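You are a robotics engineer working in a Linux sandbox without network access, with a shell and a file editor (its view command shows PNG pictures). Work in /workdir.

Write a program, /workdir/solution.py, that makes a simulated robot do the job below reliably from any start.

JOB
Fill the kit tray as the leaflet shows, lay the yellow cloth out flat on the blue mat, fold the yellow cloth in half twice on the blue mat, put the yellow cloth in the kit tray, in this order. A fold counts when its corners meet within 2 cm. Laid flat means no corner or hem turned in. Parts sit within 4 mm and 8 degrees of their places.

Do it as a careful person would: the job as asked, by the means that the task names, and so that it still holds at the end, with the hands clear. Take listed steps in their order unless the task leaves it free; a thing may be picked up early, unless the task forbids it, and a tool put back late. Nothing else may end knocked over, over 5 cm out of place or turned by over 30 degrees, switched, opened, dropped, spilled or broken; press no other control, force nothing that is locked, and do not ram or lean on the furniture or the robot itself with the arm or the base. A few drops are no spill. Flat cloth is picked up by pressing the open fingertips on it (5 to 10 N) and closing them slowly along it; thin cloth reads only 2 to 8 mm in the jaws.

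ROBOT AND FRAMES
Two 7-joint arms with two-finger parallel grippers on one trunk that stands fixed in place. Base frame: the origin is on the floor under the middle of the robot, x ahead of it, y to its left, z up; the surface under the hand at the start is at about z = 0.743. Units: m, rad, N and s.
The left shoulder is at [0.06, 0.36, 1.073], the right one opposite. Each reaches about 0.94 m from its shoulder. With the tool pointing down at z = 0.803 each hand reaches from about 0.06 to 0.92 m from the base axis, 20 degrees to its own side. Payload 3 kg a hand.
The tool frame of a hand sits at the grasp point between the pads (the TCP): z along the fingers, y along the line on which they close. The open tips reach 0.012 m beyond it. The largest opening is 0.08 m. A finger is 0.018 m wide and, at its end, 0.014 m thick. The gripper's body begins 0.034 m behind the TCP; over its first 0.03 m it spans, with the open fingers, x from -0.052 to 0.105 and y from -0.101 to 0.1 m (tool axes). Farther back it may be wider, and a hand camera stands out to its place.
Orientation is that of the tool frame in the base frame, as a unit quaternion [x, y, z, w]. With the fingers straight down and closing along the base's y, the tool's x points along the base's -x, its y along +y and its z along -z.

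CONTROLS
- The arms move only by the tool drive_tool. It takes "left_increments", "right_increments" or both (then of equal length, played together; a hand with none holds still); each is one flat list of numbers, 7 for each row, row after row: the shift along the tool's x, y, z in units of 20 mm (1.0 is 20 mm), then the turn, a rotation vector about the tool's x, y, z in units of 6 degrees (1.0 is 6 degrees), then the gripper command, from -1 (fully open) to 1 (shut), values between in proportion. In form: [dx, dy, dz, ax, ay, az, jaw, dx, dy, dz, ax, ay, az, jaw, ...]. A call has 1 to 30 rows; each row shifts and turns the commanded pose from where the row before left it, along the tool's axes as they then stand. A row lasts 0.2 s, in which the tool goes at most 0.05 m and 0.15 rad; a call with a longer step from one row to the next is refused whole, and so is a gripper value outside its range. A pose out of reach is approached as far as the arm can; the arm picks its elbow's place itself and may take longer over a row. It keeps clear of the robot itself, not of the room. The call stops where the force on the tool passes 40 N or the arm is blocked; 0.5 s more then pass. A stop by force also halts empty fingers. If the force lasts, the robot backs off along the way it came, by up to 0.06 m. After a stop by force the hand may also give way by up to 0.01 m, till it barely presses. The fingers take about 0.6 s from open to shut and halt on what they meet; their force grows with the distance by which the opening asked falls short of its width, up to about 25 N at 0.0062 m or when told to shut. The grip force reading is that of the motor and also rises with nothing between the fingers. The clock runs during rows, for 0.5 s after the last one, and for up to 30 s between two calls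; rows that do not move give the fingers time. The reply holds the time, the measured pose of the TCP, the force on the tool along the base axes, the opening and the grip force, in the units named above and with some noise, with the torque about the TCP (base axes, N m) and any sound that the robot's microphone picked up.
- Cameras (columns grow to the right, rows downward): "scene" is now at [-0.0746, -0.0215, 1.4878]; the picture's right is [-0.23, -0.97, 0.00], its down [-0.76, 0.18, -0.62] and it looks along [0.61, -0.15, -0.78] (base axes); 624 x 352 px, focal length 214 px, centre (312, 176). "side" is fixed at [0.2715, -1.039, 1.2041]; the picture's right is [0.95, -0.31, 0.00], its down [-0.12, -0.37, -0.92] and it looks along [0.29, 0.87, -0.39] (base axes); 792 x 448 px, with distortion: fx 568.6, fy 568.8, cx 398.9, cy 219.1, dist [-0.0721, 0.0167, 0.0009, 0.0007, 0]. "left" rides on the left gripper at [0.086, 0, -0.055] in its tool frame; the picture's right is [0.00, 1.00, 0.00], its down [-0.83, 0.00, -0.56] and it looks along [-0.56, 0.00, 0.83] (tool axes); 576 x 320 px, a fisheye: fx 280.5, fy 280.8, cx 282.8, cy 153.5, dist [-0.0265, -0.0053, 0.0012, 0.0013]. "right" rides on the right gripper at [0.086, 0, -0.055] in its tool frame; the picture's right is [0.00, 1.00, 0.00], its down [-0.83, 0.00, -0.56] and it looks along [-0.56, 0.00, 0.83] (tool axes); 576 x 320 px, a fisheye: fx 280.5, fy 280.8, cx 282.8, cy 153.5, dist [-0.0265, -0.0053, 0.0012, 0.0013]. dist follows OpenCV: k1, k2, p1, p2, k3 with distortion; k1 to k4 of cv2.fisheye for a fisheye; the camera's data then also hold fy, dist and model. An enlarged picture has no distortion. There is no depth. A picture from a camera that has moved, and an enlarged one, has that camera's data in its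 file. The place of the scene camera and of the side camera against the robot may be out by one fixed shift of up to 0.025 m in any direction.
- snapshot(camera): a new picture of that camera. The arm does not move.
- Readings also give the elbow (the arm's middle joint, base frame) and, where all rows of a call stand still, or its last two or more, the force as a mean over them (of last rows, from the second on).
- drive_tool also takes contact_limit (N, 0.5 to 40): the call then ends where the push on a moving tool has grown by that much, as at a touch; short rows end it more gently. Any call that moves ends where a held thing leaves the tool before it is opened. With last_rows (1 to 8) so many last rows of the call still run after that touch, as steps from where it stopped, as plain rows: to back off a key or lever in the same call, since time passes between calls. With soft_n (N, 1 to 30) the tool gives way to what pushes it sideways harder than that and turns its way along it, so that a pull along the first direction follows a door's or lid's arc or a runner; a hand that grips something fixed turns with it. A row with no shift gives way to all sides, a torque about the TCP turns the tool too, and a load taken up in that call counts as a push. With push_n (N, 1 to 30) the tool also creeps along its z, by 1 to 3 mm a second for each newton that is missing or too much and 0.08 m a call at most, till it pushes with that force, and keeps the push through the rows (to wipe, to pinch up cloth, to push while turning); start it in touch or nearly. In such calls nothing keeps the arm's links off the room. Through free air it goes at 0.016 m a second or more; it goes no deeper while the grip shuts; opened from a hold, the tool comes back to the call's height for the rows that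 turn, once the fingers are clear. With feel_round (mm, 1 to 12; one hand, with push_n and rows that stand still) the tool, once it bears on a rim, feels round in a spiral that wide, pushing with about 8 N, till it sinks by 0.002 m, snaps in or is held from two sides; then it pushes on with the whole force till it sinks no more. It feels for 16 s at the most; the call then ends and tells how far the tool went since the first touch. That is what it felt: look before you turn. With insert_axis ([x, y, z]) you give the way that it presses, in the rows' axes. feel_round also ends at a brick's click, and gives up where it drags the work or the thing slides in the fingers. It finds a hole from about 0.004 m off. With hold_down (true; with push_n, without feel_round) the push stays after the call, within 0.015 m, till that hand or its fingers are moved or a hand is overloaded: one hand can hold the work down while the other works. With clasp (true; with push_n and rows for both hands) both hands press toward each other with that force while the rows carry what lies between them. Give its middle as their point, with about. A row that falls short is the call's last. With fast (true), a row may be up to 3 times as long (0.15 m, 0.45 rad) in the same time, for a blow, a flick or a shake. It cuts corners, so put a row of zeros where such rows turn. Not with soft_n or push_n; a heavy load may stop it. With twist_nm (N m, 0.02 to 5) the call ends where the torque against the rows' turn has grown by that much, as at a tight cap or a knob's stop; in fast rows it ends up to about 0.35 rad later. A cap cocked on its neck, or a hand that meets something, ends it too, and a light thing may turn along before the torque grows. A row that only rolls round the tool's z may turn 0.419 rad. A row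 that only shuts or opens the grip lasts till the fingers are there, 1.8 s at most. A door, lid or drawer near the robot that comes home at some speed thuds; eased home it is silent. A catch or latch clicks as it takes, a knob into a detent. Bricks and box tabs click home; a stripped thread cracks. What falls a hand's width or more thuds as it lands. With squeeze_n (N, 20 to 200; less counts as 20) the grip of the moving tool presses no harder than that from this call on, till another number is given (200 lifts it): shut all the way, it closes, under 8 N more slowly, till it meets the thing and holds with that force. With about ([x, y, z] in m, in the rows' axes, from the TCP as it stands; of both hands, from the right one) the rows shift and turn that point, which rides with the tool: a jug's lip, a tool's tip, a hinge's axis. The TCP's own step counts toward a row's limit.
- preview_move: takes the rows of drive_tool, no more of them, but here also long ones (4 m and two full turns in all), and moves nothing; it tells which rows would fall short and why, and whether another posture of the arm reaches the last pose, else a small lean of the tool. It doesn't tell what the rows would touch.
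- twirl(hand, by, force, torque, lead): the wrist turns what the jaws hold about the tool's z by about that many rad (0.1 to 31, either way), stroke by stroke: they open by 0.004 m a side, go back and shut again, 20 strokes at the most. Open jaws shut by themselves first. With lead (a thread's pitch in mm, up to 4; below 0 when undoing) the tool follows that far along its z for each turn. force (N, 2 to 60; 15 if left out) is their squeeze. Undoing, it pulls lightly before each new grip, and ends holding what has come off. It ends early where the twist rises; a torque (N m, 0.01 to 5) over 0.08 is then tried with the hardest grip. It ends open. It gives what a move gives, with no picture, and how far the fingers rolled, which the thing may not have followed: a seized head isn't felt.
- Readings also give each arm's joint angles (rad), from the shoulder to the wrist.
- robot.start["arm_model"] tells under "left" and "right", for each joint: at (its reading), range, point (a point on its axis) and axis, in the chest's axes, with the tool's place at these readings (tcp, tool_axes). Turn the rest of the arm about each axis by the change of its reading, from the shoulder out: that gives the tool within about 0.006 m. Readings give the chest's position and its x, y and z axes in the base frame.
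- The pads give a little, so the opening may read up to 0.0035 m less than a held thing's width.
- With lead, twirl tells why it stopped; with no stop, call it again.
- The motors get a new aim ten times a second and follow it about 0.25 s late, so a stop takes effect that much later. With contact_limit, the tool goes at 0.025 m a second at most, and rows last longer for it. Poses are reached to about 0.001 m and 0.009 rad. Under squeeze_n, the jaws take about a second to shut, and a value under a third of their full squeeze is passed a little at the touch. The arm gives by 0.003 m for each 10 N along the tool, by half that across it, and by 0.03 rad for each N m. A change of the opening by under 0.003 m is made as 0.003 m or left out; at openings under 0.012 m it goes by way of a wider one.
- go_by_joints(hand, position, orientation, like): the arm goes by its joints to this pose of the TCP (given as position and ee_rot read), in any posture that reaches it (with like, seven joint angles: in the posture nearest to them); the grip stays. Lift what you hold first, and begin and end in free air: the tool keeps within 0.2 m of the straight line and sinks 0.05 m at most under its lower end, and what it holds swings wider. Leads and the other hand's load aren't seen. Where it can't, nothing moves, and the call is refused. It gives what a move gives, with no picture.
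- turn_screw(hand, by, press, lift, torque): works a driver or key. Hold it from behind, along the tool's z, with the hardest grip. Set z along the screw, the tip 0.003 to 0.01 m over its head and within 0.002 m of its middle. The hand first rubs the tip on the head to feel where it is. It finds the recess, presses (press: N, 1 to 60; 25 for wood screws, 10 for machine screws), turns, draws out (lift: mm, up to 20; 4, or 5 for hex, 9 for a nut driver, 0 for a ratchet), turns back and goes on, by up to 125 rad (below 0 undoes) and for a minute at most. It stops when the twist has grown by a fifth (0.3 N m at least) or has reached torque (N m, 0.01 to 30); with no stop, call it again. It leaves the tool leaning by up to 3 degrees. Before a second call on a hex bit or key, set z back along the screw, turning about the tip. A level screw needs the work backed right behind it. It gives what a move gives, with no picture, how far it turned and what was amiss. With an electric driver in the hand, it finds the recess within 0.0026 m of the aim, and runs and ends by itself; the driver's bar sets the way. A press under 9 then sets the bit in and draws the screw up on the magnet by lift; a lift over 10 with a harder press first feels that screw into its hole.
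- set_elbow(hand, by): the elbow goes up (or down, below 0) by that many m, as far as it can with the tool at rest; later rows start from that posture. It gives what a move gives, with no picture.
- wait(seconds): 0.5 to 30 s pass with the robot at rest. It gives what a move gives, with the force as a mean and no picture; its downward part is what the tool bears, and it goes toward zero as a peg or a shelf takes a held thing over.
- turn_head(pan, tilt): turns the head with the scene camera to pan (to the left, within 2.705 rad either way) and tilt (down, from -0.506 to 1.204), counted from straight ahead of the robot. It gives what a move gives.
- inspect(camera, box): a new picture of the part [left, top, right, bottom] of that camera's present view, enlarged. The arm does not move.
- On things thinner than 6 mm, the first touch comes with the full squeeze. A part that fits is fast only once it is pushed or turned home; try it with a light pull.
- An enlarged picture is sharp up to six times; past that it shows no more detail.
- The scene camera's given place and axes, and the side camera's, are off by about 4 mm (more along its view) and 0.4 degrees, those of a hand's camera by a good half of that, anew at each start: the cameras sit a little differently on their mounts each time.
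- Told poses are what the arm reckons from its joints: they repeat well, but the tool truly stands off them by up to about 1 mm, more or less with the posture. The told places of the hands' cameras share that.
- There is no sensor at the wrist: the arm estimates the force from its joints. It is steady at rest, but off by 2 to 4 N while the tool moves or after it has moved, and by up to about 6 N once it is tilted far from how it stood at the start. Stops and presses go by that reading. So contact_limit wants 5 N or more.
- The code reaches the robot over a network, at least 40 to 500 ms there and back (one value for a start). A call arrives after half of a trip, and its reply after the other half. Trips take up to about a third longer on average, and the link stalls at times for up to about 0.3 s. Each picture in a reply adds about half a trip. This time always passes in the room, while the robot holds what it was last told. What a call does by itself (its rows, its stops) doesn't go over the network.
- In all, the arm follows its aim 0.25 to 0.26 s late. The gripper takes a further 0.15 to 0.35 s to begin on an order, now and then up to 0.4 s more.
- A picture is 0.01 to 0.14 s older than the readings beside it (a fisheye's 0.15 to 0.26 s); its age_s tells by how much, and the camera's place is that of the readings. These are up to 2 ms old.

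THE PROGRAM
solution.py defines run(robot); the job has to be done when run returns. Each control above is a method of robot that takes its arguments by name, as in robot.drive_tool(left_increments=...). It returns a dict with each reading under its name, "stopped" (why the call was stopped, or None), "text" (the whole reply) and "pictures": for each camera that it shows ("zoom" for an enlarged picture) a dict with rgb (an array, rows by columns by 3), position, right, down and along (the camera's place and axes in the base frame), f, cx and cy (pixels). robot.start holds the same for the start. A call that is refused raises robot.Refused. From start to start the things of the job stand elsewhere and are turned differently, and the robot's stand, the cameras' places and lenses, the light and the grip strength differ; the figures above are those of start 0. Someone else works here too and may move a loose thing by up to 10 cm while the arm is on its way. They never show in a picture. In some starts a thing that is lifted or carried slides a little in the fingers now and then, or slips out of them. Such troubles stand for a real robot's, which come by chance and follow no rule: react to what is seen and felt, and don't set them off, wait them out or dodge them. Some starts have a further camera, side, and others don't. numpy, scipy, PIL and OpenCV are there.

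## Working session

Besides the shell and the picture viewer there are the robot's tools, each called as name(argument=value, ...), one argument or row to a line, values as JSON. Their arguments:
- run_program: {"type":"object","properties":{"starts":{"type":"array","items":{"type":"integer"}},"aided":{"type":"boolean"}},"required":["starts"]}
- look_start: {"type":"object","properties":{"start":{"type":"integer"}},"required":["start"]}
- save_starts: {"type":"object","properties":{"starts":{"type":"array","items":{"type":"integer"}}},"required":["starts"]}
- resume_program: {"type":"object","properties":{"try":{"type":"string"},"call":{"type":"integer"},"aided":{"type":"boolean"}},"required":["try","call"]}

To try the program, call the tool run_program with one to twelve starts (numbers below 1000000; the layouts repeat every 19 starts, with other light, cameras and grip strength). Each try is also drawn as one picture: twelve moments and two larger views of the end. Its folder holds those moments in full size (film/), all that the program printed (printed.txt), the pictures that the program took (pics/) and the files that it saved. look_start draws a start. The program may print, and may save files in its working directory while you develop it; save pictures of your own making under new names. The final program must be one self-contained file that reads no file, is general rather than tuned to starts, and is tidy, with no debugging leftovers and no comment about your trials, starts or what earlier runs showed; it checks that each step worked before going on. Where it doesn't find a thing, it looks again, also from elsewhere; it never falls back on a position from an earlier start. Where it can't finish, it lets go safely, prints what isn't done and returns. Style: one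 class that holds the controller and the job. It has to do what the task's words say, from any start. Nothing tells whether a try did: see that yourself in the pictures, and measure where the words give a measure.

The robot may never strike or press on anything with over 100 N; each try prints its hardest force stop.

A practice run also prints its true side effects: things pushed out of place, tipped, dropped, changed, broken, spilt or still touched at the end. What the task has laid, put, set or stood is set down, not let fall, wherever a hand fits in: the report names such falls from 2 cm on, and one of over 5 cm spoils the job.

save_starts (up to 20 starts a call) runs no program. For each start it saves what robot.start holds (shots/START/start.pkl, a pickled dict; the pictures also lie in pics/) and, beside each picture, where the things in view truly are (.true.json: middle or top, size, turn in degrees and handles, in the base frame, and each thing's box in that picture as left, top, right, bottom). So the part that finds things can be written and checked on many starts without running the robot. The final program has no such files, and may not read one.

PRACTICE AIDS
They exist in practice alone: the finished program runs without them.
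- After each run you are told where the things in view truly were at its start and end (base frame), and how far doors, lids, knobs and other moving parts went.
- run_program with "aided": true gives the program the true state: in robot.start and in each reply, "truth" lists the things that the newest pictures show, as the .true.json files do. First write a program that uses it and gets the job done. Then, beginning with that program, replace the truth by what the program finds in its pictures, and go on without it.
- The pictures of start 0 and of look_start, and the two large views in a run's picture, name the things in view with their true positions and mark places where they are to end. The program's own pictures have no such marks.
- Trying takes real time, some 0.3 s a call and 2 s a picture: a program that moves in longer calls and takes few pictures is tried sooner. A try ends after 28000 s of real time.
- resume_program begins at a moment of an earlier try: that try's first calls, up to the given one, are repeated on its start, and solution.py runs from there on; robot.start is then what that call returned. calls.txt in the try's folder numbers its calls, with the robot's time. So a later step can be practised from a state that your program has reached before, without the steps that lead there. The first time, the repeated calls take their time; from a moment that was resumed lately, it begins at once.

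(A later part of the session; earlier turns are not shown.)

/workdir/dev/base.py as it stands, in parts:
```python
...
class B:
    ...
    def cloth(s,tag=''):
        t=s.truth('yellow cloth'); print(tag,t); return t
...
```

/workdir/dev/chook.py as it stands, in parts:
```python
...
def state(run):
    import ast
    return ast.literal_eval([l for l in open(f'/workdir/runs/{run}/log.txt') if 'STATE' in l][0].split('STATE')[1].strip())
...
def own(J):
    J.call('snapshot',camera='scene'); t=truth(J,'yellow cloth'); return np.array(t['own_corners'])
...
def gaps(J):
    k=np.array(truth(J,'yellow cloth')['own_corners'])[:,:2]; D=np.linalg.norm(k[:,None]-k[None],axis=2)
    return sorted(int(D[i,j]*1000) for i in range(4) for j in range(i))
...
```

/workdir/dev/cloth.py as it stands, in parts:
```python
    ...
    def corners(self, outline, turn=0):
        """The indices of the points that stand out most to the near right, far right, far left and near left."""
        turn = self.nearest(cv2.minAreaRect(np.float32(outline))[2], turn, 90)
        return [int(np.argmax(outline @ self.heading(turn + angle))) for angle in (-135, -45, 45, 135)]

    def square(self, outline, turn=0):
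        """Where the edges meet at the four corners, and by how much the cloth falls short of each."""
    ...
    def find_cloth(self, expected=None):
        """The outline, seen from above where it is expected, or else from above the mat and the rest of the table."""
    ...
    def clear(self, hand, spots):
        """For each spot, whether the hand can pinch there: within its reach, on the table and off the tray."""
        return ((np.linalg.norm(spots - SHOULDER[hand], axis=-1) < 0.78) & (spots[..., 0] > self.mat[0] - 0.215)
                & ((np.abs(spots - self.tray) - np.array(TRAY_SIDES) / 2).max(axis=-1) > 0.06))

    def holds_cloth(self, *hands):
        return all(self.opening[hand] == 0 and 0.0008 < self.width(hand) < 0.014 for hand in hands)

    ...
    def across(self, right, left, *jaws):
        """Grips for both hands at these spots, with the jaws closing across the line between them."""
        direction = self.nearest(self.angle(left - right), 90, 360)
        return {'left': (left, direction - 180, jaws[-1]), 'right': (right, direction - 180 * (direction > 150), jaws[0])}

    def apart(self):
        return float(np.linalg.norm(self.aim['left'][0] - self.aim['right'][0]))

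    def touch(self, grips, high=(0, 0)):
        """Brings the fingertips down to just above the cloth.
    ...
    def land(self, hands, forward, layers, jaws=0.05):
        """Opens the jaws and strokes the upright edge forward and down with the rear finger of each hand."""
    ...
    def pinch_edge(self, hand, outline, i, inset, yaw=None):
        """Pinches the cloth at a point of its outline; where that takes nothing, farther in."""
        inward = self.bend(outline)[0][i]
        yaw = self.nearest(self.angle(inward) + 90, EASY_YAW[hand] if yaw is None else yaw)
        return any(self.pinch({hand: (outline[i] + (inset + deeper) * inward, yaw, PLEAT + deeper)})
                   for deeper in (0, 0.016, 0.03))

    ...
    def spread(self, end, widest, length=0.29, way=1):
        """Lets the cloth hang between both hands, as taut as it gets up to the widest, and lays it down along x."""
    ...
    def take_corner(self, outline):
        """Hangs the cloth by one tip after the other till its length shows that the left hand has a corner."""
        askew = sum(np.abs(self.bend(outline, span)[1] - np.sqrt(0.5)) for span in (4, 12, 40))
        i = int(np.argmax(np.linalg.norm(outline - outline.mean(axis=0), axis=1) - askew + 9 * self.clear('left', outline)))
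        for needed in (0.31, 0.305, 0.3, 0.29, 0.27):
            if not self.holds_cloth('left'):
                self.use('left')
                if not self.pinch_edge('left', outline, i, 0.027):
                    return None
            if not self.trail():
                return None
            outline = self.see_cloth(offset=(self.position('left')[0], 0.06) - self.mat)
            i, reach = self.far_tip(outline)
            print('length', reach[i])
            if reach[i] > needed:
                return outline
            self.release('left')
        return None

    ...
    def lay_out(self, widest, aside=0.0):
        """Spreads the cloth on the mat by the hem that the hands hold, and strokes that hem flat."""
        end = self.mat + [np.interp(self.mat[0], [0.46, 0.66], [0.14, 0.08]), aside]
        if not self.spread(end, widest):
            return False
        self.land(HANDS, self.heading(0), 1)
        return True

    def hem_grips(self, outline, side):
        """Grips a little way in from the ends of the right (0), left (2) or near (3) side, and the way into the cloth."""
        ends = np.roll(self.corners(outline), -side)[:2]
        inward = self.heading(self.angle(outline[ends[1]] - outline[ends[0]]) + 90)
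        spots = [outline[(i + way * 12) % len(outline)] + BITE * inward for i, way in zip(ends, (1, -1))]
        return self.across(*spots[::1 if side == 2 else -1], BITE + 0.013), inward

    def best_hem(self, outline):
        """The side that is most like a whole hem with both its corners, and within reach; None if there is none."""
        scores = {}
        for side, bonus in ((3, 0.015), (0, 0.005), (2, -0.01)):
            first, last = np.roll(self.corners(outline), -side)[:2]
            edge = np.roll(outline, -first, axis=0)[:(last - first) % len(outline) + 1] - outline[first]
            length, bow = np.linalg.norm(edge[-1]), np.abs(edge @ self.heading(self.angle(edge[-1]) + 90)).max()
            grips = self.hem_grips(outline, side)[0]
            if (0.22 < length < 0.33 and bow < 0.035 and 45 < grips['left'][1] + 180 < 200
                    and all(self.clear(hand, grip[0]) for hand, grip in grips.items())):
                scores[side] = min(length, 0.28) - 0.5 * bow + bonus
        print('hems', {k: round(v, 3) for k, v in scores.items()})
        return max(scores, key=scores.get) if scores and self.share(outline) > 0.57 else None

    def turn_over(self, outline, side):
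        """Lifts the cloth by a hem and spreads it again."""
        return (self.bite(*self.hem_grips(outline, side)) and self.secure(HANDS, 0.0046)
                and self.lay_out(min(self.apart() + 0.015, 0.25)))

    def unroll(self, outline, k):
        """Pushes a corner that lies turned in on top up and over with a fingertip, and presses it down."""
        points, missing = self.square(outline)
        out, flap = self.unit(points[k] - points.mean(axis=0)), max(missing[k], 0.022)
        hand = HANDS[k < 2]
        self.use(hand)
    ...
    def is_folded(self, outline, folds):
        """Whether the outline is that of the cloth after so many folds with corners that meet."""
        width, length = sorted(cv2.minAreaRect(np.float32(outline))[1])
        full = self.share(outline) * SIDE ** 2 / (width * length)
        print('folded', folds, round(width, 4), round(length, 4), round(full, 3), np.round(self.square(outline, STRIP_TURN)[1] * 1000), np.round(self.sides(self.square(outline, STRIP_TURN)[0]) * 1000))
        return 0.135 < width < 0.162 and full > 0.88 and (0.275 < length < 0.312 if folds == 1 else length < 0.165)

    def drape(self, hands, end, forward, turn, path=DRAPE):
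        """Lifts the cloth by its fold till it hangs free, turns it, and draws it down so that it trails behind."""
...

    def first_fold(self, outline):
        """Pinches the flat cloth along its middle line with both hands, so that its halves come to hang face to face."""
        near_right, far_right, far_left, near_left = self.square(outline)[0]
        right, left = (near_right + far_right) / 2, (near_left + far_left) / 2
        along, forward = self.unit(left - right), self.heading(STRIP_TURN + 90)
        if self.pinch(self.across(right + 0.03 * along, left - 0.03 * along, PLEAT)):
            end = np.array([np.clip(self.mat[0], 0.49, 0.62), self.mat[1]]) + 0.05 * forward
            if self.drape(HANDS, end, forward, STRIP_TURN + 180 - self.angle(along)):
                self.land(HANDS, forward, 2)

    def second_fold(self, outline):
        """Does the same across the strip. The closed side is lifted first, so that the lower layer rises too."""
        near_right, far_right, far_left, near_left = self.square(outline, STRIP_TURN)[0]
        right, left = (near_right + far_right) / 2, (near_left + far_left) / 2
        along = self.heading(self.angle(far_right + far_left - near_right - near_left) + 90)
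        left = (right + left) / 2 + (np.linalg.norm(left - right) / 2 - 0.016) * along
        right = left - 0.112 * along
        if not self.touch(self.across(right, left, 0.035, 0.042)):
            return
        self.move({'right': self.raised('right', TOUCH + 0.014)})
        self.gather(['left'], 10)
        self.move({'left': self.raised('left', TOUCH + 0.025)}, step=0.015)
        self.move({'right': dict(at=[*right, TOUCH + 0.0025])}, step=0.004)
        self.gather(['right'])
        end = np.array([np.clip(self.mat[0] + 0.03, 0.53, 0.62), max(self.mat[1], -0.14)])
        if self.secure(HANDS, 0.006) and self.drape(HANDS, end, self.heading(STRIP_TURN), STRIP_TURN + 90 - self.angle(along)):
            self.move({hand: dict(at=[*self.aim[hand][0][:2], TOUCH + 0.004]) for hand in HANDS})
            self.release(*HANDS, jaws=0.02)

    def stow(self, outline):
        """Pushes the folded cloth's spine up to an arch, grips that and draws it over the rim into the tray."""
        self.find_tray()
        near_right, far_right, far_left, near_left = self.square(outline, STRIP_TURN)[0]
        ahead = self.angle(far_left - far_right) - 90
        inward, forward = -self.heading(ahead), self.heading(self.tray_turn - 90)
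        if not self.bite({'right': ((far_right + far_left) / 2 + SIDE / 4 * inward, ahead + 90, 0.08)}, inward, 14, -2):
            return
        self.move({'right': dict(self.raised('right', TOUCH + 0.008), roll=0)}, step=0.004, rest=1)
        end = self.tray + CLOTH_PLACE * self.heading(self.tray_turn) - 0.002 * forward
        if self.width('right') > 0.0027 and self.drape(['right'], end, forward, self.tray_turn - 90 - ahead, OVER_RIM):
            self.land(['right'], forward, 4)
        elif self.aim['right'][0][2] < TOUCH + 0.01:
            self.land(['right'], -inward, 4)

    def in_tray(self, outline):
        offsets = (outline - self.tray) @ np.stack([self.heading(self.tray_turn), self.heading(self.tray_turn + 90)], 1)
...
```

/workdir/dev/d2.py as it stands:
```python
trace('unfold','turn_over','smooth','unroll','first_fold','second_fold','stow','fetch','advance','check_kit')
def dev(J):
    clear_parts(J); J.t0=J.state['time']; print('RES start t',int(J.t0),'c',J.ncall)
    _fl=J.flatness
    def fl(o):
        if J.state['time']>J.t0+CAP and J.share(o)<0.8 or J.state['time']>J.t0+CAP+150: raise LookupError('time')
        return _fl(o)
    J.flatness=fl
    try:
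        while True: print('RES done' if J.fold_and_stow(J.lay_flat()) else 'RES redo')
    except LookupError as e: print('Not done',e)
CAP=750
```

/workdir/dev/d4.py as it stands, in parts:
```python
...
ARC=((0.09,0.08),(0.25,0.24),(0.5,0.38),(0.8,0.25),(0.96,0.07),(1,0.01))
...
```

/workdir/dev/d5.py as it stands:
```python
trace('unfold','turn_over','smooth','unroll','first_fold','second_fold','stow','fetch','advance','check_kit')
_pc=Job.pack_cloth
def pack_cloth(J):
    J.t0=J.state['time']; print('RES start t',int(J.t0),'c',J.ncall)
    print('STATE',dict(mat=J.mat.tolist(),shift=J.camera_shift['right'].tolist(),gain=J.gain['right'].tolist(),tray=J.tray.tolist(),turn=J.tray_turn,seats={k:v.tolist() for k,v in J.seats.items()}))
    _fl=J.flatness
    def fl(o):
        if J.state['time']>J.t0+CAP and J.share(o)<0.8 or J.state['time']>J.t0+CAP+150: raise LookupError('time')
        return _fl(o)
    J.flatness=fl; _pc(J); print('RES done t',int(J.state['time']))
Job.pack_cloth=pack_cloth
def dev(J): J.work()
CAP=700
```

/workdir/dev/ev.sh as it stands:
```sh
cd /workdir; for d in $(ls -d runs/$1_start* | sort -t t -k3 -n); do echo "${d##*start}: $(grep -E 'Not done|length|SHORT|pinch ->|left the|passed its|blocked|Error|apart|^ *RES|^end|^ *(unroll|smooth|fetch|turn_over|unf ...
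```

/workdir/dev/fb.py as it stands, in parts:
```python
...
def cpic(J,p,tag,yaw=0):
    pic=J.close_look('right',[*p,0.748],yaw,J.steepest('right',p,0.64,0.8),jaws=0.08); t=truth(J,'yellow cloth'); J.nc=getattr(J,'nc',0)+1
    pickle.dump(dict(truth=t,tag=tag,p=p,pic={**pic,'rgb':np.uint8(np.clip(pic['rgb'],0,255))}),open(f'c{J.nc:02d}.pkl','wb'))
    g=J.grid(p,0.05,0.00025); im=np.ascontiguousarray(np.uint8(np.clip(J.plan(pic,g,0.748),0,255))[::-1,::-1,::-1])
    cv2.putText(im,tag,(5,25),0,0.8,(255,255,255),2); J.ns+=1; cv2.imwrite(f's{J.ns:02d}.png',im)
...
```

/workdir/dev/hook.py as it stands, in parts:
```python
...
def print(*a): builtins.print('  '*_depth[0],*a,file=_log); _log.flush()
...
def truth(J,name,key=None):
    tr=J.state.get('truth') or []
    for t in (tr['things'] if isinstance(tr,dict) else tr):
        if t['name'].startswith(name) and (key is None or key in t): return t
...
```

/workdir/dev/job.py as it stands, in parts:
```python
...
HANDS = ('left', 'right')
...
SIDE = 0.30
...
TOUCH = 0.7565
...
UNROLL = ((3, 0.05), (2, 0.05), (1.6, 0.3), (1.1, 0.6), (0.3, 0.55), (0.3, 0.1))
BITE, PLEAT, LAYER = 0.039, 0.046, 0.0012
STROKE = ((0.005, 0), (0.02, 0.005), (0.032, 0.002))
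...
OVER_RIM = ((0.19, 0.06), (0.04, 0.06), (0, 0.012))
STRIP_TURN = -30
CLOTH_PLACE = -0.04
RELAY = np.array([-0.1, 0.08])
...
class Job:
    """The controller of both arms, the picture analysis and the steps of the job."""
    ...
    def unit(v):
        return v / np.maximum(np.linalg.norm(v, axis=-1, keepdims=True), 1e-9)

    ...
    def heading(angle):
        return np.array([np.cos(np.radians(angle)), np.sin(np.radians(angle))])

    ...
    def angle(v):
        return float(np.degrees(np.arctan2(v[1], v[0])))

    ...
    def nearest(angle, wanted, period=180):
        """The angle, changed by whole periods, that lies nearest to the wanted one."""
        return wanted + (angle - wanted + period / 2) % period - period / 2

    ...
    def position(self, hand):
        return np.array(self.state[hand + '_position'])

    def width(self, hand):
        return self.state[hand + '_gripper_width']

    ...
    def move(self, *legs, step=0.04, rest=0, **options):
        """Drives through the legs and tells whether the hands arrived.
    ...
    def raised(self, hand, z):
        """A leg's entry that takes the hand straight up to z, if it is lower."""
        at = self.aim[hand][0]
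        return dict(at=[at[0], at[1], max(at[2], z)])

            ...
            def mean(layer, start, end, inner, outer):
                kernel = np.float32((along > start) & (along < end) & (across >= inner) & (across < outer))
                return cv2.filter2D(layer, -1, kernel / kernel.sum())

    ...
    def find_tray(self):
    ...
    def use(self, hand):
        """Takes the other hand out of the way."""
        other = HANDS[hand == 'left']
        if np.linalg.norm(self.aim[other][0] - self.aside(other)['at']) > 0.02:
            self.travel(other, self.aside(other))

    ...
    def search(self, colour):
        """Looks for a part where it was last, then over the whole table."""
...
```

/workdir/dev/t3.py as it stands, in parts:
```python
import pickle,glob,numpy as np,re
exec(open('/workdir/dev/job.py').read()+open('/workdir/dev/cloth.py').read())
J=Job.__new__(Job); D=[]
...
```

View /workdir/dev/m.png

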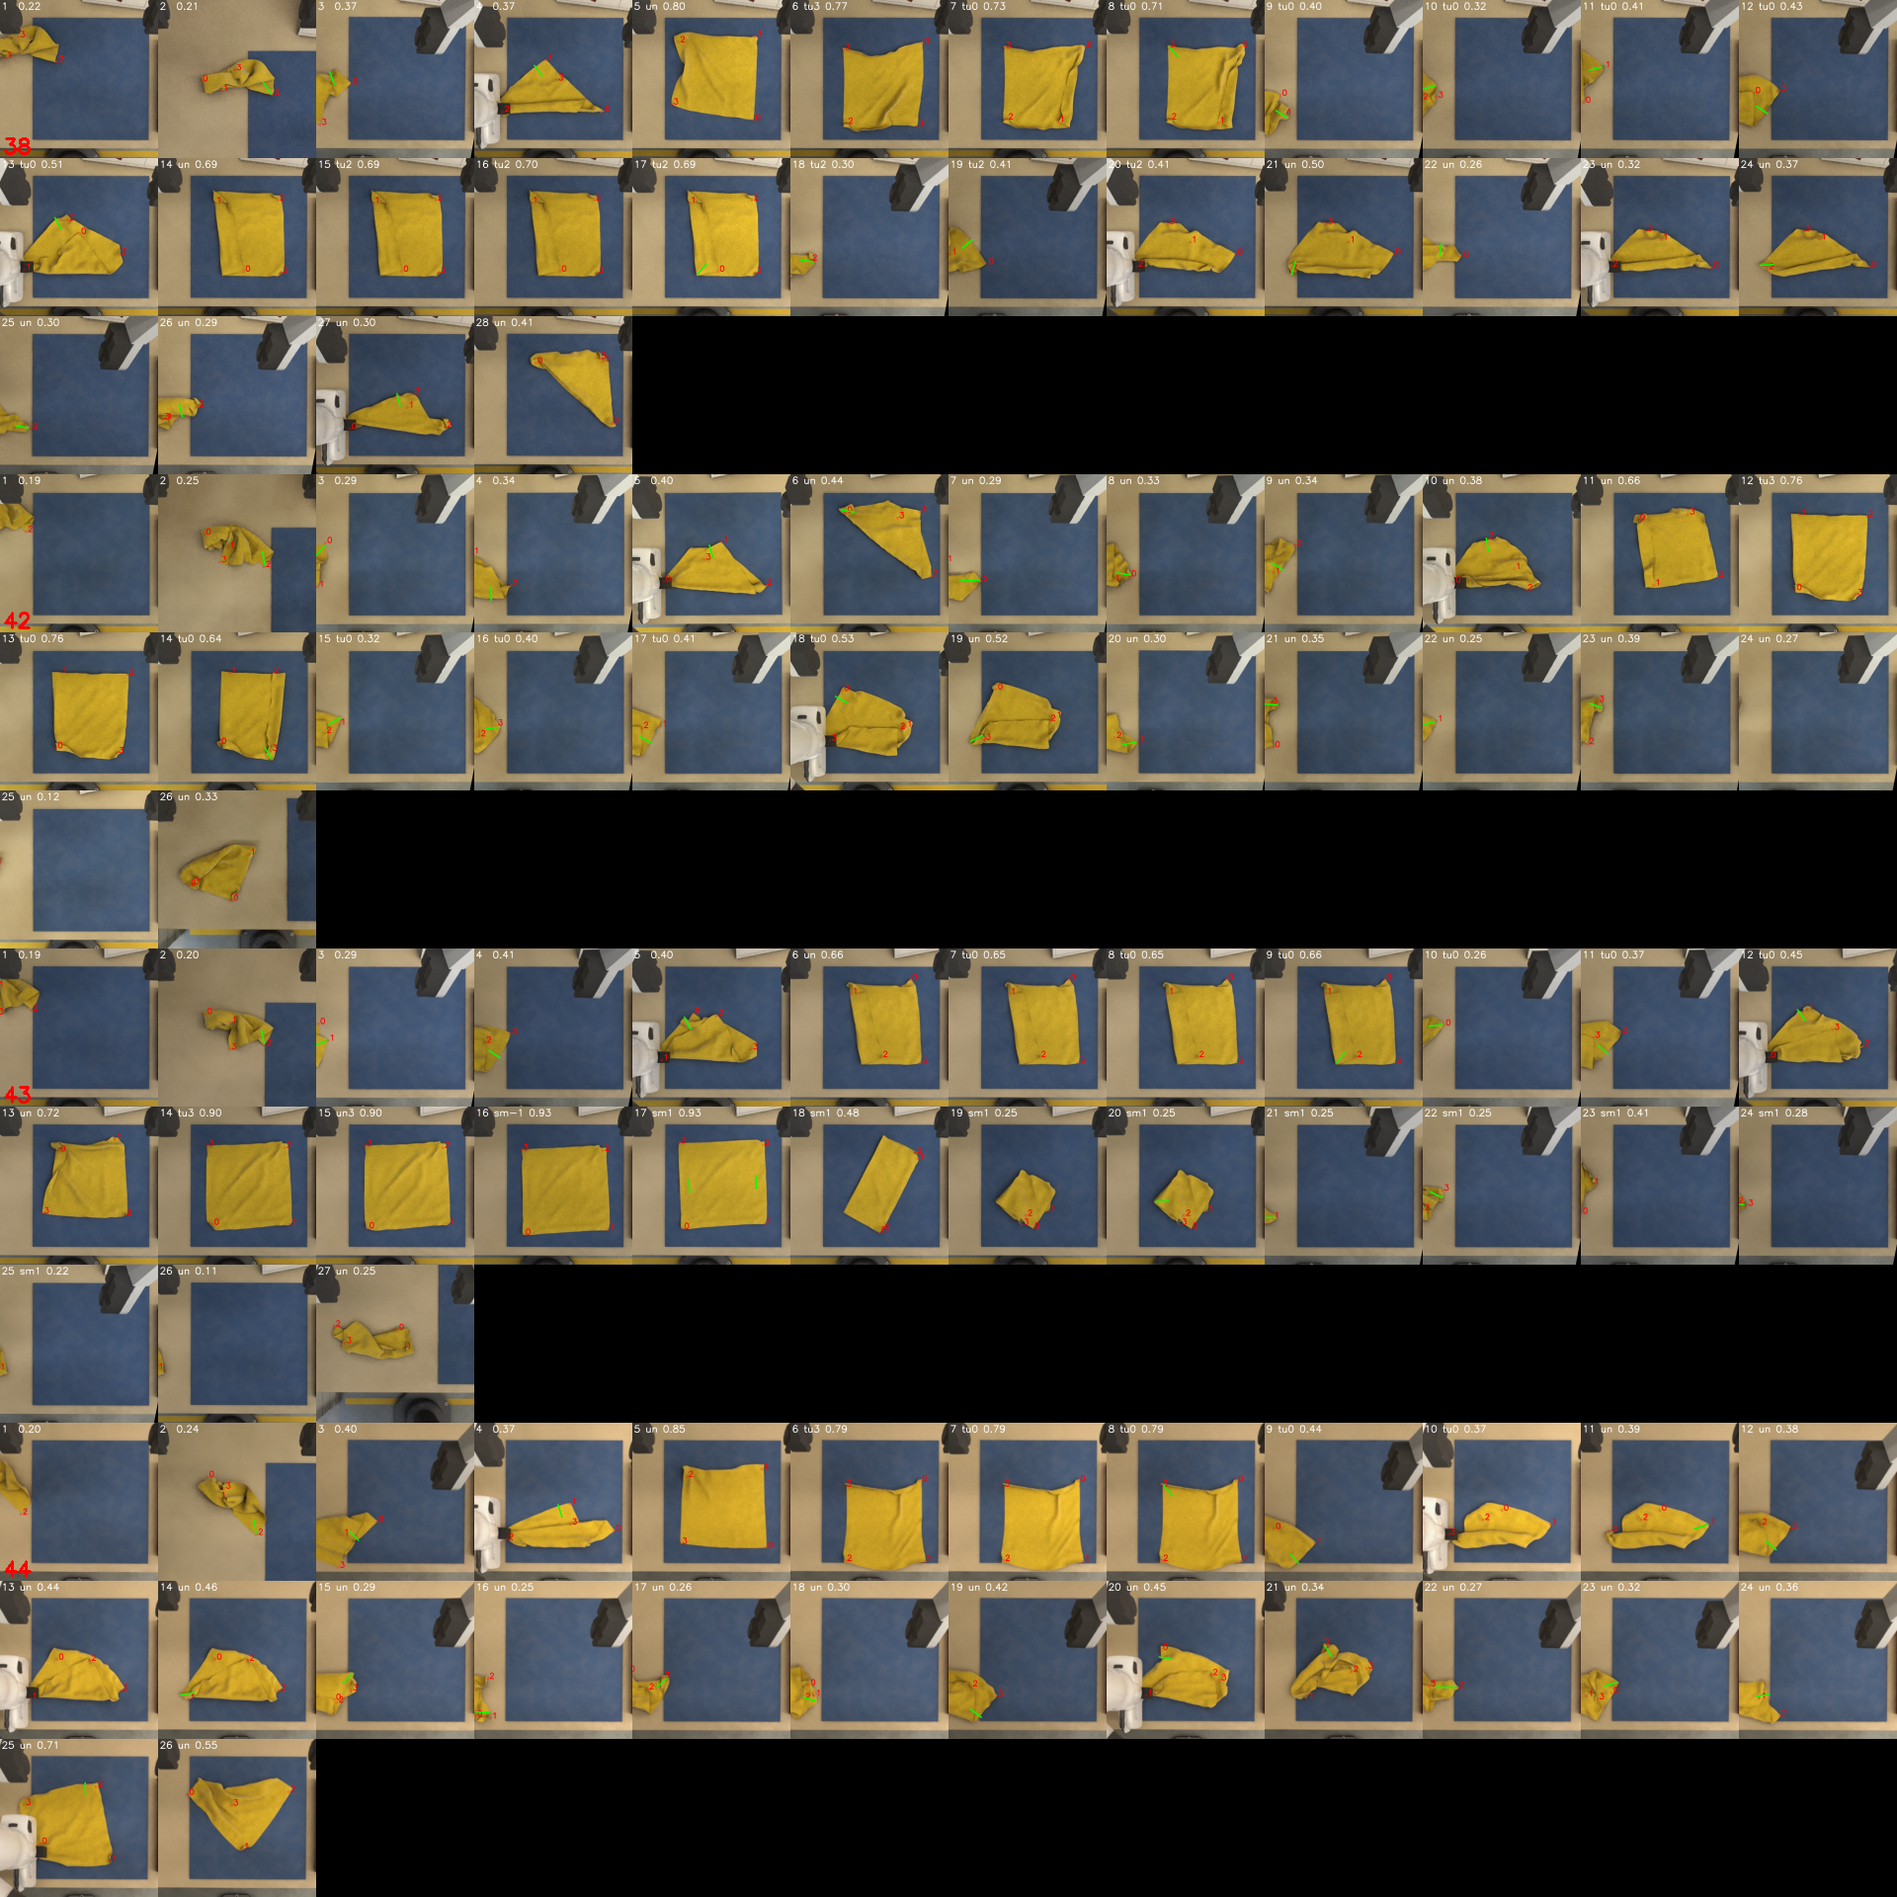

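```bash
cd /workdir; cp dev/cloth.py dev/cloth_old6.py; cp dev/job.py dev/job_old6.py; python3 - <<'EOF'
import re
s=open('dev/cloth.py').read()
def rep(name,new):
    global s
    m=re.search(r'(    @staticmethod\n)?    def '+name+r'\(.*?(?=\n    (def |@static|# ---)|\Z)',s,re.S); assert m,name
    s=s[:m.start()]+new.strip('\n')+'\n'+s[m.end():] if new else s[:m.start()]+s[m.end()+1:]
rep('secure','''
    def clench(self, hands, shift=(0, 0)):
        """Takes the load off the fingertips, shuts them on the ridge between them and tells whether they hold it."""
        self.move({hand: dict(at=self.aim[hand][0] + [0, 0, 0.001]) for hand in hands},
                  {hand: dict(jaws=0.0) for hand in hands},
                  {hand: dict(at=self.aim[hand][0] + [*shift, 0.001]) for hand in hands}, rest=3)
        jammed = [hand for hand in hands if self.width(hand) > 0.006]
        if jammed:
            print('jam', [self.width(hand) for hand in hands])
            self.move({hand: dict(jaws=self.width(hand) + 0.004) for hand in jammed})
            self.move({hand: dict(jaws=0.0) for hand in jammed})
        return self.holds_cloth(*hands)
''')
rep('gather','')
rep('pinch','''
    def pinch(self, grips, left_open=0.014):
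        """Presses the open fingertips on the cloth, closes them slowly along it and lifts the ridge a little."""
        if not self.touch(grips):
            return False
        self.move({**{hand: {} for hand in grips}, 'rows': 5},
                  {**{hand: dict(jaws=left_open) for hand in grips}, 'rows': 5}, rest=3, push_n=9)
        self.clench(grips)
        self.move({hand: self.raised(hand, TOUCH + 0.03) for hand in grips}, step=0.015)
        return self.holds_cloth(*grips)
''')
rep('bite','''
    def bite(self, grips, inward, force=7):
        """Holds the cloth down with one finger at each spot and pushes its edge up against that one with the other.

        The hand follows the closing jaws so that the holding finger stays put, and all layers rise together.
        """
        def leg(rows, behind, opening):
            return {**{hand: dict(at=[*spot - behind / 2 * inward, self.aim[hand][0][2]], jaws=opening)
                       for hand, (spot, _, _) in grips.items()}, 'rows': rows}

        jaws, last = grips['right'][2], 0.014
        if not self.touch({hand: (spot - inward * jaws / 2, yaw, jaws) for hand, (spot, yaw, _) in grips.items()},
                          1.2 * inward):
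            return False
        rows = int((jaws - last) / 0.0033)
        each = (jaws - last) / rows
        self.move(leg(5, jaws, jaws), leg(1, jaws, jaws - each), leg(rows - 1, last + each, last), leg(1, last, last),
                  rest=2, push_n=force)
        return self.clench(grips, 0.005 * inward)
''')
rep('hem_grips','''
    def hem_grips(self, outline):
        """Grips a little way in from the ends of the near hem, and the way into the cloth."""
        right, left = self.corners(outline)[::3]
        inward = self.heading(self.angle(outline[right] - outline[left]) + 90)
        spots = [outline[i % len(outline)] + BITE * inward for i in (right - 12, left + 12)]
        return self.across(*spots, BITE + 0.013), inward

    def hem_in_reach(self, outline):
        grips, inward = self.hem_grips(outline)
        return abs(self.angle(inward)) < 28 and all(self.clear(hand, grip[0]) for hand, grip in grips.items())
''')
rep('best_hem','''
    def best_hem(self, outline):
        """The side (right, far, left, near) that is most like a whole hem with both its corners, or None."""
        scores = {}
        for side, bonus in enumerate((0, -0.01, 0, 0.015)):
            first, last = np.roll(self.corners(outline), -side)[:2]
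            edge = np.roll(outline, -first, axis=0)[:(last - first) % len(outline) + 1] - outline[first]
            length, bow = np.linalg.norm(edge[-1]), np.abs(edge @ self.heading(self.angle(edge[-1]) + 90)).max()
            if 0.22 < length < 0.33 and bow < 0.035:
                scores[side] = min(length, 0.28) - 0.5 * bow + bonus
        print('hems', {k: round(float(v), 3) for k, v in scores.items()})
        return max(scores, key=scores.get) if scores and self.share(outline) > 0.57 else None

    def spin(self, outline, side):
        """Presses on the middle of the cloth and slides it round on the mat till that side is the near one."""
        first, last = outline[np.roll(self.corners(outline), -side)[:2]]
        turn = self.nearest(-90 - self.angle(last - first), 0, 360)
        self.use('right')
        if self.touch({'right': (outline.mean(axis=0), 30 - turn / 2, 0.08)}):
            middle = self.mat + [np.interp(self.mat[0], [0.46, 0.66], [0.03, -0.02]), 0.01]
            self.move({'right': {}, 'rows': 4},
                      {'right': dict(at=[*middle, self.aim['right'][0][2]], yaw=30 + turn / 2)}, step=0.01, push_n=5)
        self.move({'right': self.raised('right', 0.83)})
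''')
rep('turn_over','''
    def turn_over(self, outline, side):
        """Lifts the cloth by a hem and spreads it again."""
        if side != 3 or not self.hem_in_reach(outline):
            self.spin(outline, side)
            outline = self.find_cloth()
        return (self.hem_in_reach(outline) and self.bite(*self.hem_grips(outline))
                and self.lay_out(min(self.apart() + 0.015, 0.25)))
''')
rep('first_fold','''
    def first_fold(self, outline):
        """Pinches the flat cloth along its middle line with both hands, so that its halves come to hang face to face."""
        near_right, far_right, far_left, near_left = self.square(outline)[0]
        right, left = (near_right + far_right) / 2, (near_left + far_left) / 2
        along, forward = self.unit(left - right), self.heading(0)
        if self.pinch(self.across(right + 0.03 * along, left - 0.03 * along, 0.05), 0.018):
            end = np.array([np.clip(self.mat[0] + 0.04, 0.55, 0.67), self.mat[1]])
            if self.drape(HANDS, end, forward, 90 - self.angle(along)):
                self.land(HANDS, forward, 2)
''')
rep('second_fold','''
    def second_fold(self, outline):
        """Takes both layers of the strip's right end, carries them over in an arc and lays them on the left end."""
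        near_right, far_right, far_left, near_left = self.square(outline)[0]
        right, left = (near_right + far_right) / 2, (near_left + far_left) / 2
        forward = self.unit(left - right)
        self.use('right')
        if not self.bite({'right': (right + BITE * forward, self.angle(forward) - 90, BITE + 0.009)}, forward):
            return
        start, end = self.aim['right'][0][:2], left - HEM * forward
        span = np.linalg.norm(end - start)
        self.move(*[{'right': dict(at=[*start + share * (end - start), TOUCH + 0.006 + rise * span], roll=0)}
                    for share, rise in ARC], step=0.02, rest=1)
        self.debug('down')
        if self.holds_cloth('right'):
            self.land(['right'], forward, 3)
''')
rep('stow','''
    def stow(self, outline):
        """Pushes the folded cloth's spine up to an arch, grips that and draws it over the rim into the tray."""
        self.find_tray()
        near_right, far_right = self.square(outline)[0][:2]
        yaw = self.angle(far_right - near_right)
        inward, forward = self.heading(yaw + 90), self.heading(self.tray_turn - 90)
        if not self.bite({'right': ((near_right + far_right) / 2 + SIDE / 4 * inward, yaw, 0.08)}, inward, 10):
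            return
        self.move({'right': dict(self.raised('right', TOUCH + 0.008), roll=0)}, step=0.004, rest=1)
        end = self.tray + CLOTH_PLACE * self.heading(self.tray_turn) - 0.004 * forward
        if self.width('right') > 0.0027 and self.drape(['right'], end, forward, self.tray_turn - yaw, OVER_RIM):
            self.land(['right'], forward, 4, 0.055)
        elif self.aim['right'][0][2] < TOUCH + 0.01:
            self.land(['right'], -inward, 4)
''')
s=s.replace(', STRIP_TURN)',')')
s=s.replace('''        for needed in (0.31, 0.305, 0.3, 0.29, 0.27):
            if not self.holds_cloth('left'):
                self.use('left')
                if not self.pinch_edge('left', outline, i, 0.027):
                    return None
''','''        for needed, inset in ((0.31, 0.027), (0.305, 0.027), (0.3, 0.027), (0.29, 0.048), (0.29, 0.027), (0.27, 0.027)):
            if not self.holds_cloth('left'):
                self.use('left')
                if not self.pinch_edge('left', outline, i, inset):
                    return None
''')
open('dev/cloth.py','w').write(s)
j=open('dev/job.py').read()
j=j.replace("STRIP_TURN = -30\n","ARC = ((0.09, 0.08), (0.25, 0.24), (0.5, 0.38), (0.8, 0.25), (0.96, 0.07), (1, 0.01))\n").replace("BITE, PLEAT, LAYER = 0.039, 0.046, 0.0012","BITE, PLEAT, HEM, LAYER = 0.039, 0.046, 0.037, 0.0012")
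open('dev/job.py','w').write(j)
EOF
sed -n '/def spread/,/def fetch/p' dev/cloth.py
cat > dev/fx.py <<'EOF'
def _dbg(J,tag):
    k=own(J); hs=[h for h in HANDS if J.opening[h]==0 and J.aim[h][0][2]<1.0]; m=np.mean([J.position(h)[:2] for h in hs or HANDS],0)
    print('DBG',tag,[J.width(h) for h in hs],' | '.join('%d %d z%d'%(*(1000*(q[:2]-m)),1000*(q[2]-.744)) for q in k))
Job.debug=_dbg
_bi=Job.bite
def bite(J,grips,*a):
    r=_bi(J,grips,*a); print('pinch ->',r,[J.width(h) for h in grips]); return r
Job.bite=bite
_isf=Job.is_folded
def is_folded(J,o,n):
    r=_isf(J,o,n); g=gaps(J); g=g[:2] if n==1 else g[-1:]; print(f'RES f{n}','T' if r else 'F',g,'c',J.ncall)
    k=np.array(truth(J,'yellow cloth')['own_corners']); m=k[:,:2].mean(0); print('CORNERS',n,' | '.join('%d %d z%d'%(*(1000*(q[:2]-m)),1000*(q[2]-.744)) for q in k))
    if max(g)<60 and CLOSEUPS:
        P=J.square(o)[0]
        for p in P[[0,3] if n==1 else [3,2]]: cpic(J,p,f'f{n}')
    return max(g)<=30
Job.is_folded=is_folded
_lf=Job.lay_flat
def lay_flat(J):
    o=_lf(J); t=truth(J,'yellow cloth'); print('RES flat',t['lies_open'],min(spread(t)[:4]),min(spread(t)[4:]),'t',int(J.state['time']),'c',J.ncall); return o
Job.lay_flat=lay_flat
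CLOSEUPS=True
EOF
sed -i "s/trace('unfold',/trace('spin','unfold',/" dev/d2.py dev/d5.py; sed -i "s/(unroll|smooth|fetch|turn_over|unfold) arr/(spin|unroll|smooth|fetch|turn_over|unfold) arr/; s/(unroll|fetch|smooth|turn_over|unfold|fold) arr/(spin|unroll|fetch|smooth|turn_over|unfold|fold) arr/" dev/ev.sh
grep -n "secure\|gather\|STRIP" dev/cloth.py dev/job.py dev/chook.py; tail -60 runs/096_start47/log.txt | cut -c1-260 | head -60
```

```text
    def spread(self, end, widest, length=0.29, way=1):
        """Lets the cloth hang between both hands, as taut as it gets up to the widest, and lays it down along x."""
        top = TOUCH + length
        far = min(self.farthest('left', end[1] + widest / 2, top), self.farthest('right', end[1] - widest / 2, top))
        end = np.array([min(end[0], far + 0.03 if way > 0 else far - length), end[1]])
        start, apart = end - [way * SWING[0][0] * length, 0], min(self.apart(), widest)
        if not self.move({hand: self.raised(hand, 0.9) for hand in HANDS}, self.pair(start, apart, top)):
            return False
        taut = not self.move(self.pair(start, widest, top), step=0.003, rest=1, contact_limit=5)
        print('apart', apart, self.apart(), taut)
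        return self.holds_cloth(*HANDS) and self.lay(end, self.apart() - 0.012 * taut, length, way=way)

    # ------------------------------------------------------------------ laying the cloth flat

    def fetch(self, outline):
   peak ([0.7591, -0.1636],0.4215)
   ~ 210 {'contact_limit': 9}  r[0.7602, -0.1558, 0.7582] F[0.6, -0.3, -1.2] w0.0442
  advance -> False
 advance blue t=369 c=213
   peak ([0.7554, -0.1574],0.4638)
   peak ([0.7605, -0.1548],0.9461)
   peak ([0.413, -0.4221],0.5932)
   peak ([0.9297, -0.1136],0.2069)
   peak ([0.9533, -0.1999],0.04971)
   peak ([0.7507, -0.1681],0.5067)
   peak ([0.7601, -0.1555],0.9548)
   peak ([0.7591, -0.1636],0.4244)
   ~ 225 {'contact_limit': 9}  r[0.7602, -0.1556, 0.7576] F[-1.9, -0.1, -0.5] w0.044
  advance -> False
 advance blue t=396 c=228
   peak ([0.756, -0.1571],0.4504)
   peak ([0.761, -0.1548],0.931)
   peak ([0.4147, -0.4213],0.599)
   peak ([0.9297, -0.1135],0.2082)
   peak ([0.9534, -0.1988],0.0503)
   peak ([0.7504, -0.1681],0.5136)
   peak ([0.7601, -0.155],0.9346)
   peak ([0.7591, -0.1632],0.4214)
   ~ 240 {'contact_limit': 9}  r[0.7604, -0.1548, 0.7578] F[0.2, -0.3, -0.8] w0.044
  advance -> False
 advance blue t=423 c=243
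   peak ([0.7554, -0.1578],0.4598)
   peak ([0.7517, -0.1622],0.9478)
   peak ([0.4135, -0.4222],0.5915)
   peak ([0.9295, -0.1137],0.2138)
   peak ([0.9522, -0.2019],0.05318)
   peak ([0.7481, -0.1693],0.5372)
   peak ([0.751, -0.1636],0.9372)
   peak ([0.7578, -0.1641],0.4314)
   ~ 254 {'contact_limit': 9}  r[0.7516, -0.1643, 0.7571] F[0.6, -1.5, -1.0] w0.044
  advance -> False
 advance blue t=448 c=257
   peak ([0.7562, -0.1584],0.4501)
   peak ([0.7531, -0.1633],0.9174)
   peak ([0.414, -0.4223],0.531)
   peak ([0.929, -0.1122],0.2064)
   peak ([0.9533, -0.1965],0.05285)
   peak ([0.748, -0.1693],0.5393)
   peak ([0.7518, -0.164],0.9653)
   peak ([0.7584, -0.1641],0.4272)
   ~ 268 {'contact_limit': 9}  r[0.7512, -0.1639, 0.7565] F[0.3, 0.0, 0.4] w0.044
  advance -> False
 advance blue t=474 c=271
   peak ([0.7558, -0.1585],0.4481)
   peak ([0.7608, -0.1553],0.928)
   peak ([0.5988, -0.4236],0.5294)
   peak ([0.929, -0.1123],0.2037)
   peak ([0.9524, -0.1984],0.05395)
   peak ([0.7501, -0.168],0.5138)
   peak ([0.76, -0.1555],0.9373)
   peak ([0.7588, -0.1637],0.4259)
   ~ 282 {'contact_limit': 9}  r[0.76, -0.1554, 0.758] F[-0.2, -0.9, -0.6] w0.044
  advance -> False
 Not done: fill the tray; lay out, fold and stow the cloth; check the tray (the blue part could not be put in its place).
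 end t 503.2 calls 287 real 456
```

```bash
cd /workdir; sed -n 1,110p runs/096_start47/log.txt | grep -v "peak" | cut -c1-250 | head -50; sed -n '/advance blue/,$p' runs/096_start47/log.txt | head -50 | cut -c1-200; cat runs/096_start47/calls.txt | sed -n 60,90p | cut -c1-220
```

```text
 advance yellow t=38 c=25
   ~ 36 {'contact_limit': 9}  l[0.4254, 0.3297, 0.7739] F[1.1, -0.7, 0.4] w0.0442
   ~ 41 {'contact_limit': 6} stopped in row 9 (left hand): the force on the tool changed by as much as w l[0.4764, 0.1093, 0.7768] F[-0.6, -1.0, 0.9] w0.021
  advance -> False
 advance yellow t=69 c=43
   ~ 51 {'contact_limit': 9}  r[0.4775, 0.1101, 0.7764] F[1.7, 1.6, -0.7] w0.044
   ~ 60 {'contact_limit': 6} stopped in row 13 (right hand): the force on the tool changed by as much as r[0.6394, -0.3285, 0.7775] F[-0.1, 0.2, 0.6] w0.0208
  advance -> True
 advance blue t=108 c=64
   ~ 70 {'contact_limit': 9}  l[0.4753, 0.3717, 0.7737] F[-0.6, -1.5, 1.2] w0.044
   ~ 75 {'contact_limit': 6} stopped in row 8 (left hand): the force on the tool changed by as much as w l[0.4774, 0.1103, 0.7767] F[-0.6, -0.5, 1.2] w0.021
  advance -> False
 advance blue t=133 c=77
  advance -> False
 advance blue t=143 c=83
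   ~ 95 {'contact_limit': 9} stopped in row 8 (right hand): the force on the tool changed by as much as  r[0.7591, -0.1519, 0.7706] F[0.5, -0.3, -0.3] w0.0435
  advance -> False
 advance blue t=168 c=97
   ~ 109 {'contact_limit': 9} stopped in row 9 (right hand): the force on the tool changed by as much as  r[0.7609, -0.1553, 0.7681] F[0.7, -0.6, 0.5] w0.0442
  advance -> False
 advance blue t=192 c=111
   ~ 123 {'contact_limit': 9} stopped in row 9 (right hand): the force on the tool changed by as much as  r[0.7607, -0.154, 0.7662] F[-0.3, 0.0, 1.2] w0.044
  advance -> False
 advance blue t=216 c=125
   ~ 137 {'contact_limit': 9}  r[0.7521, -0.1639, 0.7565] F[1.0, -1.2, -0.8] w0.044
  advance -> False
 advance blue t=241 c=140
   ~ 152 {'contact_limit': 9} stopped in row 9 (right hand): the force on the tool changed by as much as  r[0.7603, -0.1551, 0.7604] F[-1.3, 0.1, -0.9] w0.044
  advance -> False
 advance blue t=267 c=154
   ~ 166 {'contact_limit': 9}  r[0.7593, -0.156, 0.7584] F[-1.9, 0.5, 0.6] w0.0445
  advance -> False
 advance blue t=293 c=169
 advance blue t=108 c=64
   peak ([0.4753, 0.3725],1.013)
   ~ 70 {'contact_limit': 9}  l[0.4753, 0.3717, 0.7737] F[-0.6, -1.5, 1.2] w0.044
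   ~ 75 {'contact_limit': 6} stopped in row 8 (left hand): the force on the tool changed by as much as w l[0.4774, 0.1103, 0.7767] F[-0.6, -0.5, 1.2] w0.021
  advance -> False
 advance blue t=133 c=77
   peak ([0.4781, 0.1111],0.2026)
   peak ([0.4817, 0.1088],0.137)
   peak ([0.4781, 0.1113],0.09732)
  advance -> False
 advance blue t=143 c=83
   peak ([0.7372, -0.1142],0.6838)
   peak ([0.3957, -0.1846],0.1123)
   peak ([0.4792, 0.2568],0.4663)
   peak ([0.3827, 0.3864],0.09672)
   peak ([0.7453, -0.1523],0.5328)
   peak ([0.7587, -0.1528],0.9516)
   peak ([0.7546, -0.1556],0.4599)
   ~ 95 {'contact_limit': 9} stopped in row 8 (right hand): the force on the tool changed by as much as  r[0.7591, -0.1519, 0.7706] F[0.5, -0.3, -0.3] w0.0435
  advance -> False
 advance blue t=168 c=97
   peak ([0.7559, -0.1574],0.4419)
   peak ([0.7609, -0.155],0.9236)
   peak ([0.44, -0.4216],0.5532)
   peak ([0.9173, -0.116],0.1981)
   peak ([0.9423, -0.201],0.05004)
   peak ([0.7508, -0.1682],0.5145)
   peak ([0.7603, -0.1552],0.9364)
   peak ([0.7592, -0.1633],0.4255)
   ~ 109 {'contact_limit': 9} stopped in row 9 (right hand): the force on the tool changed by as much as  r[0.7609, -0.1553, 0.7681] F[0.7, -0.6, 0.5] w0.0442
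  advance -> False
 advance blue t=192 c=111
   peak ([0.7559, -0.1575],0.4567)
   peak ([0.7606, -0.1547],0.9062)
   peak ([0.4134, -0.4208],0.5723)
   peak ([0.9202, -0.1151],0.2005)
   peak ([0.9444, -0.2015],0.05115)
   peak ([0.7499, -0.1679],0.5162)
   peak ([0.76, -0.155],0.9421)
   peak ([0.7592, -0.1635],0.4217)
   ~ 123 {'contact_limit': 9} stopped in row 9 (right hand): the force on the tool changed by as much as  r[0.7607, -0.154, 0.7662] F[-0.3, 0.0, 1.2] w0.044
  advance -> False
 advance blue t=216 c=125
   peak ([0.7561, -0.1578],0.4455)
   peak ([0.761, -0.1555],0.9221)
   peak ([0.4312, -0.4221],0.5565)
   peak ([0.9236, -0.1161],0.2041)
   peak ([0.9473, -0.2032],0.0545)
   peak ([0.7506, -0.1682],0.5109)
   peak ([0.7518, -0.1639],0.9412)
60 101.2 s drive_tool
61 102.6 s drive_tool
62 104.3 s drive_tool
63 108.1 s drive_tool
64 108.4 s inspect
65 110.7 s go_by_joints
66 114.0 s drive_tool
67 114.3 s inspect
68 116.2 s drive_tool
69 117.2 s drive_tool
70 119.8 s drive_tool
71 121.5 s drive_tool
72 122.9 s drive_tool
73 125.9 s drive_tool
74 126.9 s drive_tool
75 129.6 s drive_tool
76 131.1 s drive_tool
77 132.9 s drive_tool
78 133.8 s drive_tool
79 135.9 s go_by_joints
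80 140.2 s drive_tool
81 140.5 s inspect
82 142.9 s drive_tool
83 143.1 s inspect
84 144.9 s drive_tool
85 147.2 s go_by_joints
86 148.2 s drive_tool
87 148.4 s inspect
88 153.9 s drive_tool
89 154.1 s inspect
90 157.0 s drive_tool
```

```bash
cd /workdir; ls runs/096_start47/pics | head -60 | tr '\n' ' '; ls runs/096_start47; cat > dev/pm.py <<'EOF'
import sys,glob,cv2,numpy as np
w,per=int(sys.argv[1]),int(sys.argv[2]); ims=[cv2.imread(f) for f in sys.argv[3:]]
ims=[cv2.putText(cv2.resize(i,(w,int(w*i.shape[0]/i.shape[1])),interpolation=cv2.INTER_AREA),f.split('/')[-1][:-4],(4,18),0,0.6,(0,0,255),2) for i,f in zip(ims,sys.argv[3:])]
H=max(i.shape[0] for i in ims); ims=[np.pad(i,((0,H-i.shape[0]+4),(0,2),(0,0))) for i in ims]; ims+=[np.zeros_like(ims[0])]*(-len(ims)%per)
cv2.imwrite('/workdir/dev/m.png',np.vstack([np.hstack(ims[i:i+per]) for i in range(0,len(ims),per)]))
EOF
```

```text
000_left.json 000_left.png 000_right.json 000_right.png 000_scene.json 000_scene.png 000_side.json 000_side.png 004_right.json 004_right.png 008_right.json 008_right.png 011_right.json 011_right.png 015_right.json 015_right.png 019_right.json 019_right.png 022_right.json 022_right.png 023_zoom.json 023_zoom.png 026_zoom.json 026_zoom.png 030_zoom.json 030_zoom.png 036_zoom.json 036_zoom.png 039_zoom.json 039_zoom.png 058_zoom.json 058_zoom.png 061_zoom.json 061_zoom.png 070_zoom.json 070_zoom.png 081_zoom.json 081_zoom.png 085_zoom.json 085_zoom.png 102_zoom.json 102_zoom.png 104_zoom.json 104_zoom.png 109_zoom.json 109_zoom.png 111_zoom.json 111_zoom.png 114_zoom.json 114_zoom.png 125_zoom.json 125_zoom.png 128_zoom.json 128_zoom.png 130_zoom.json 130_zoom.png 141_zoom.json 141_zoom.png 144_zoom.json 144_zoom.png calls.txt
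film
film.png
log.txt
pics
printed.txt
solution.py
```

```bash
cd /workdir; p=runs/096_start47/pics; python3 dev/pm.py 300 4 $p/{085,102,104,109,111,114,128,130}_zoom.png
```

```text
(no output)
```

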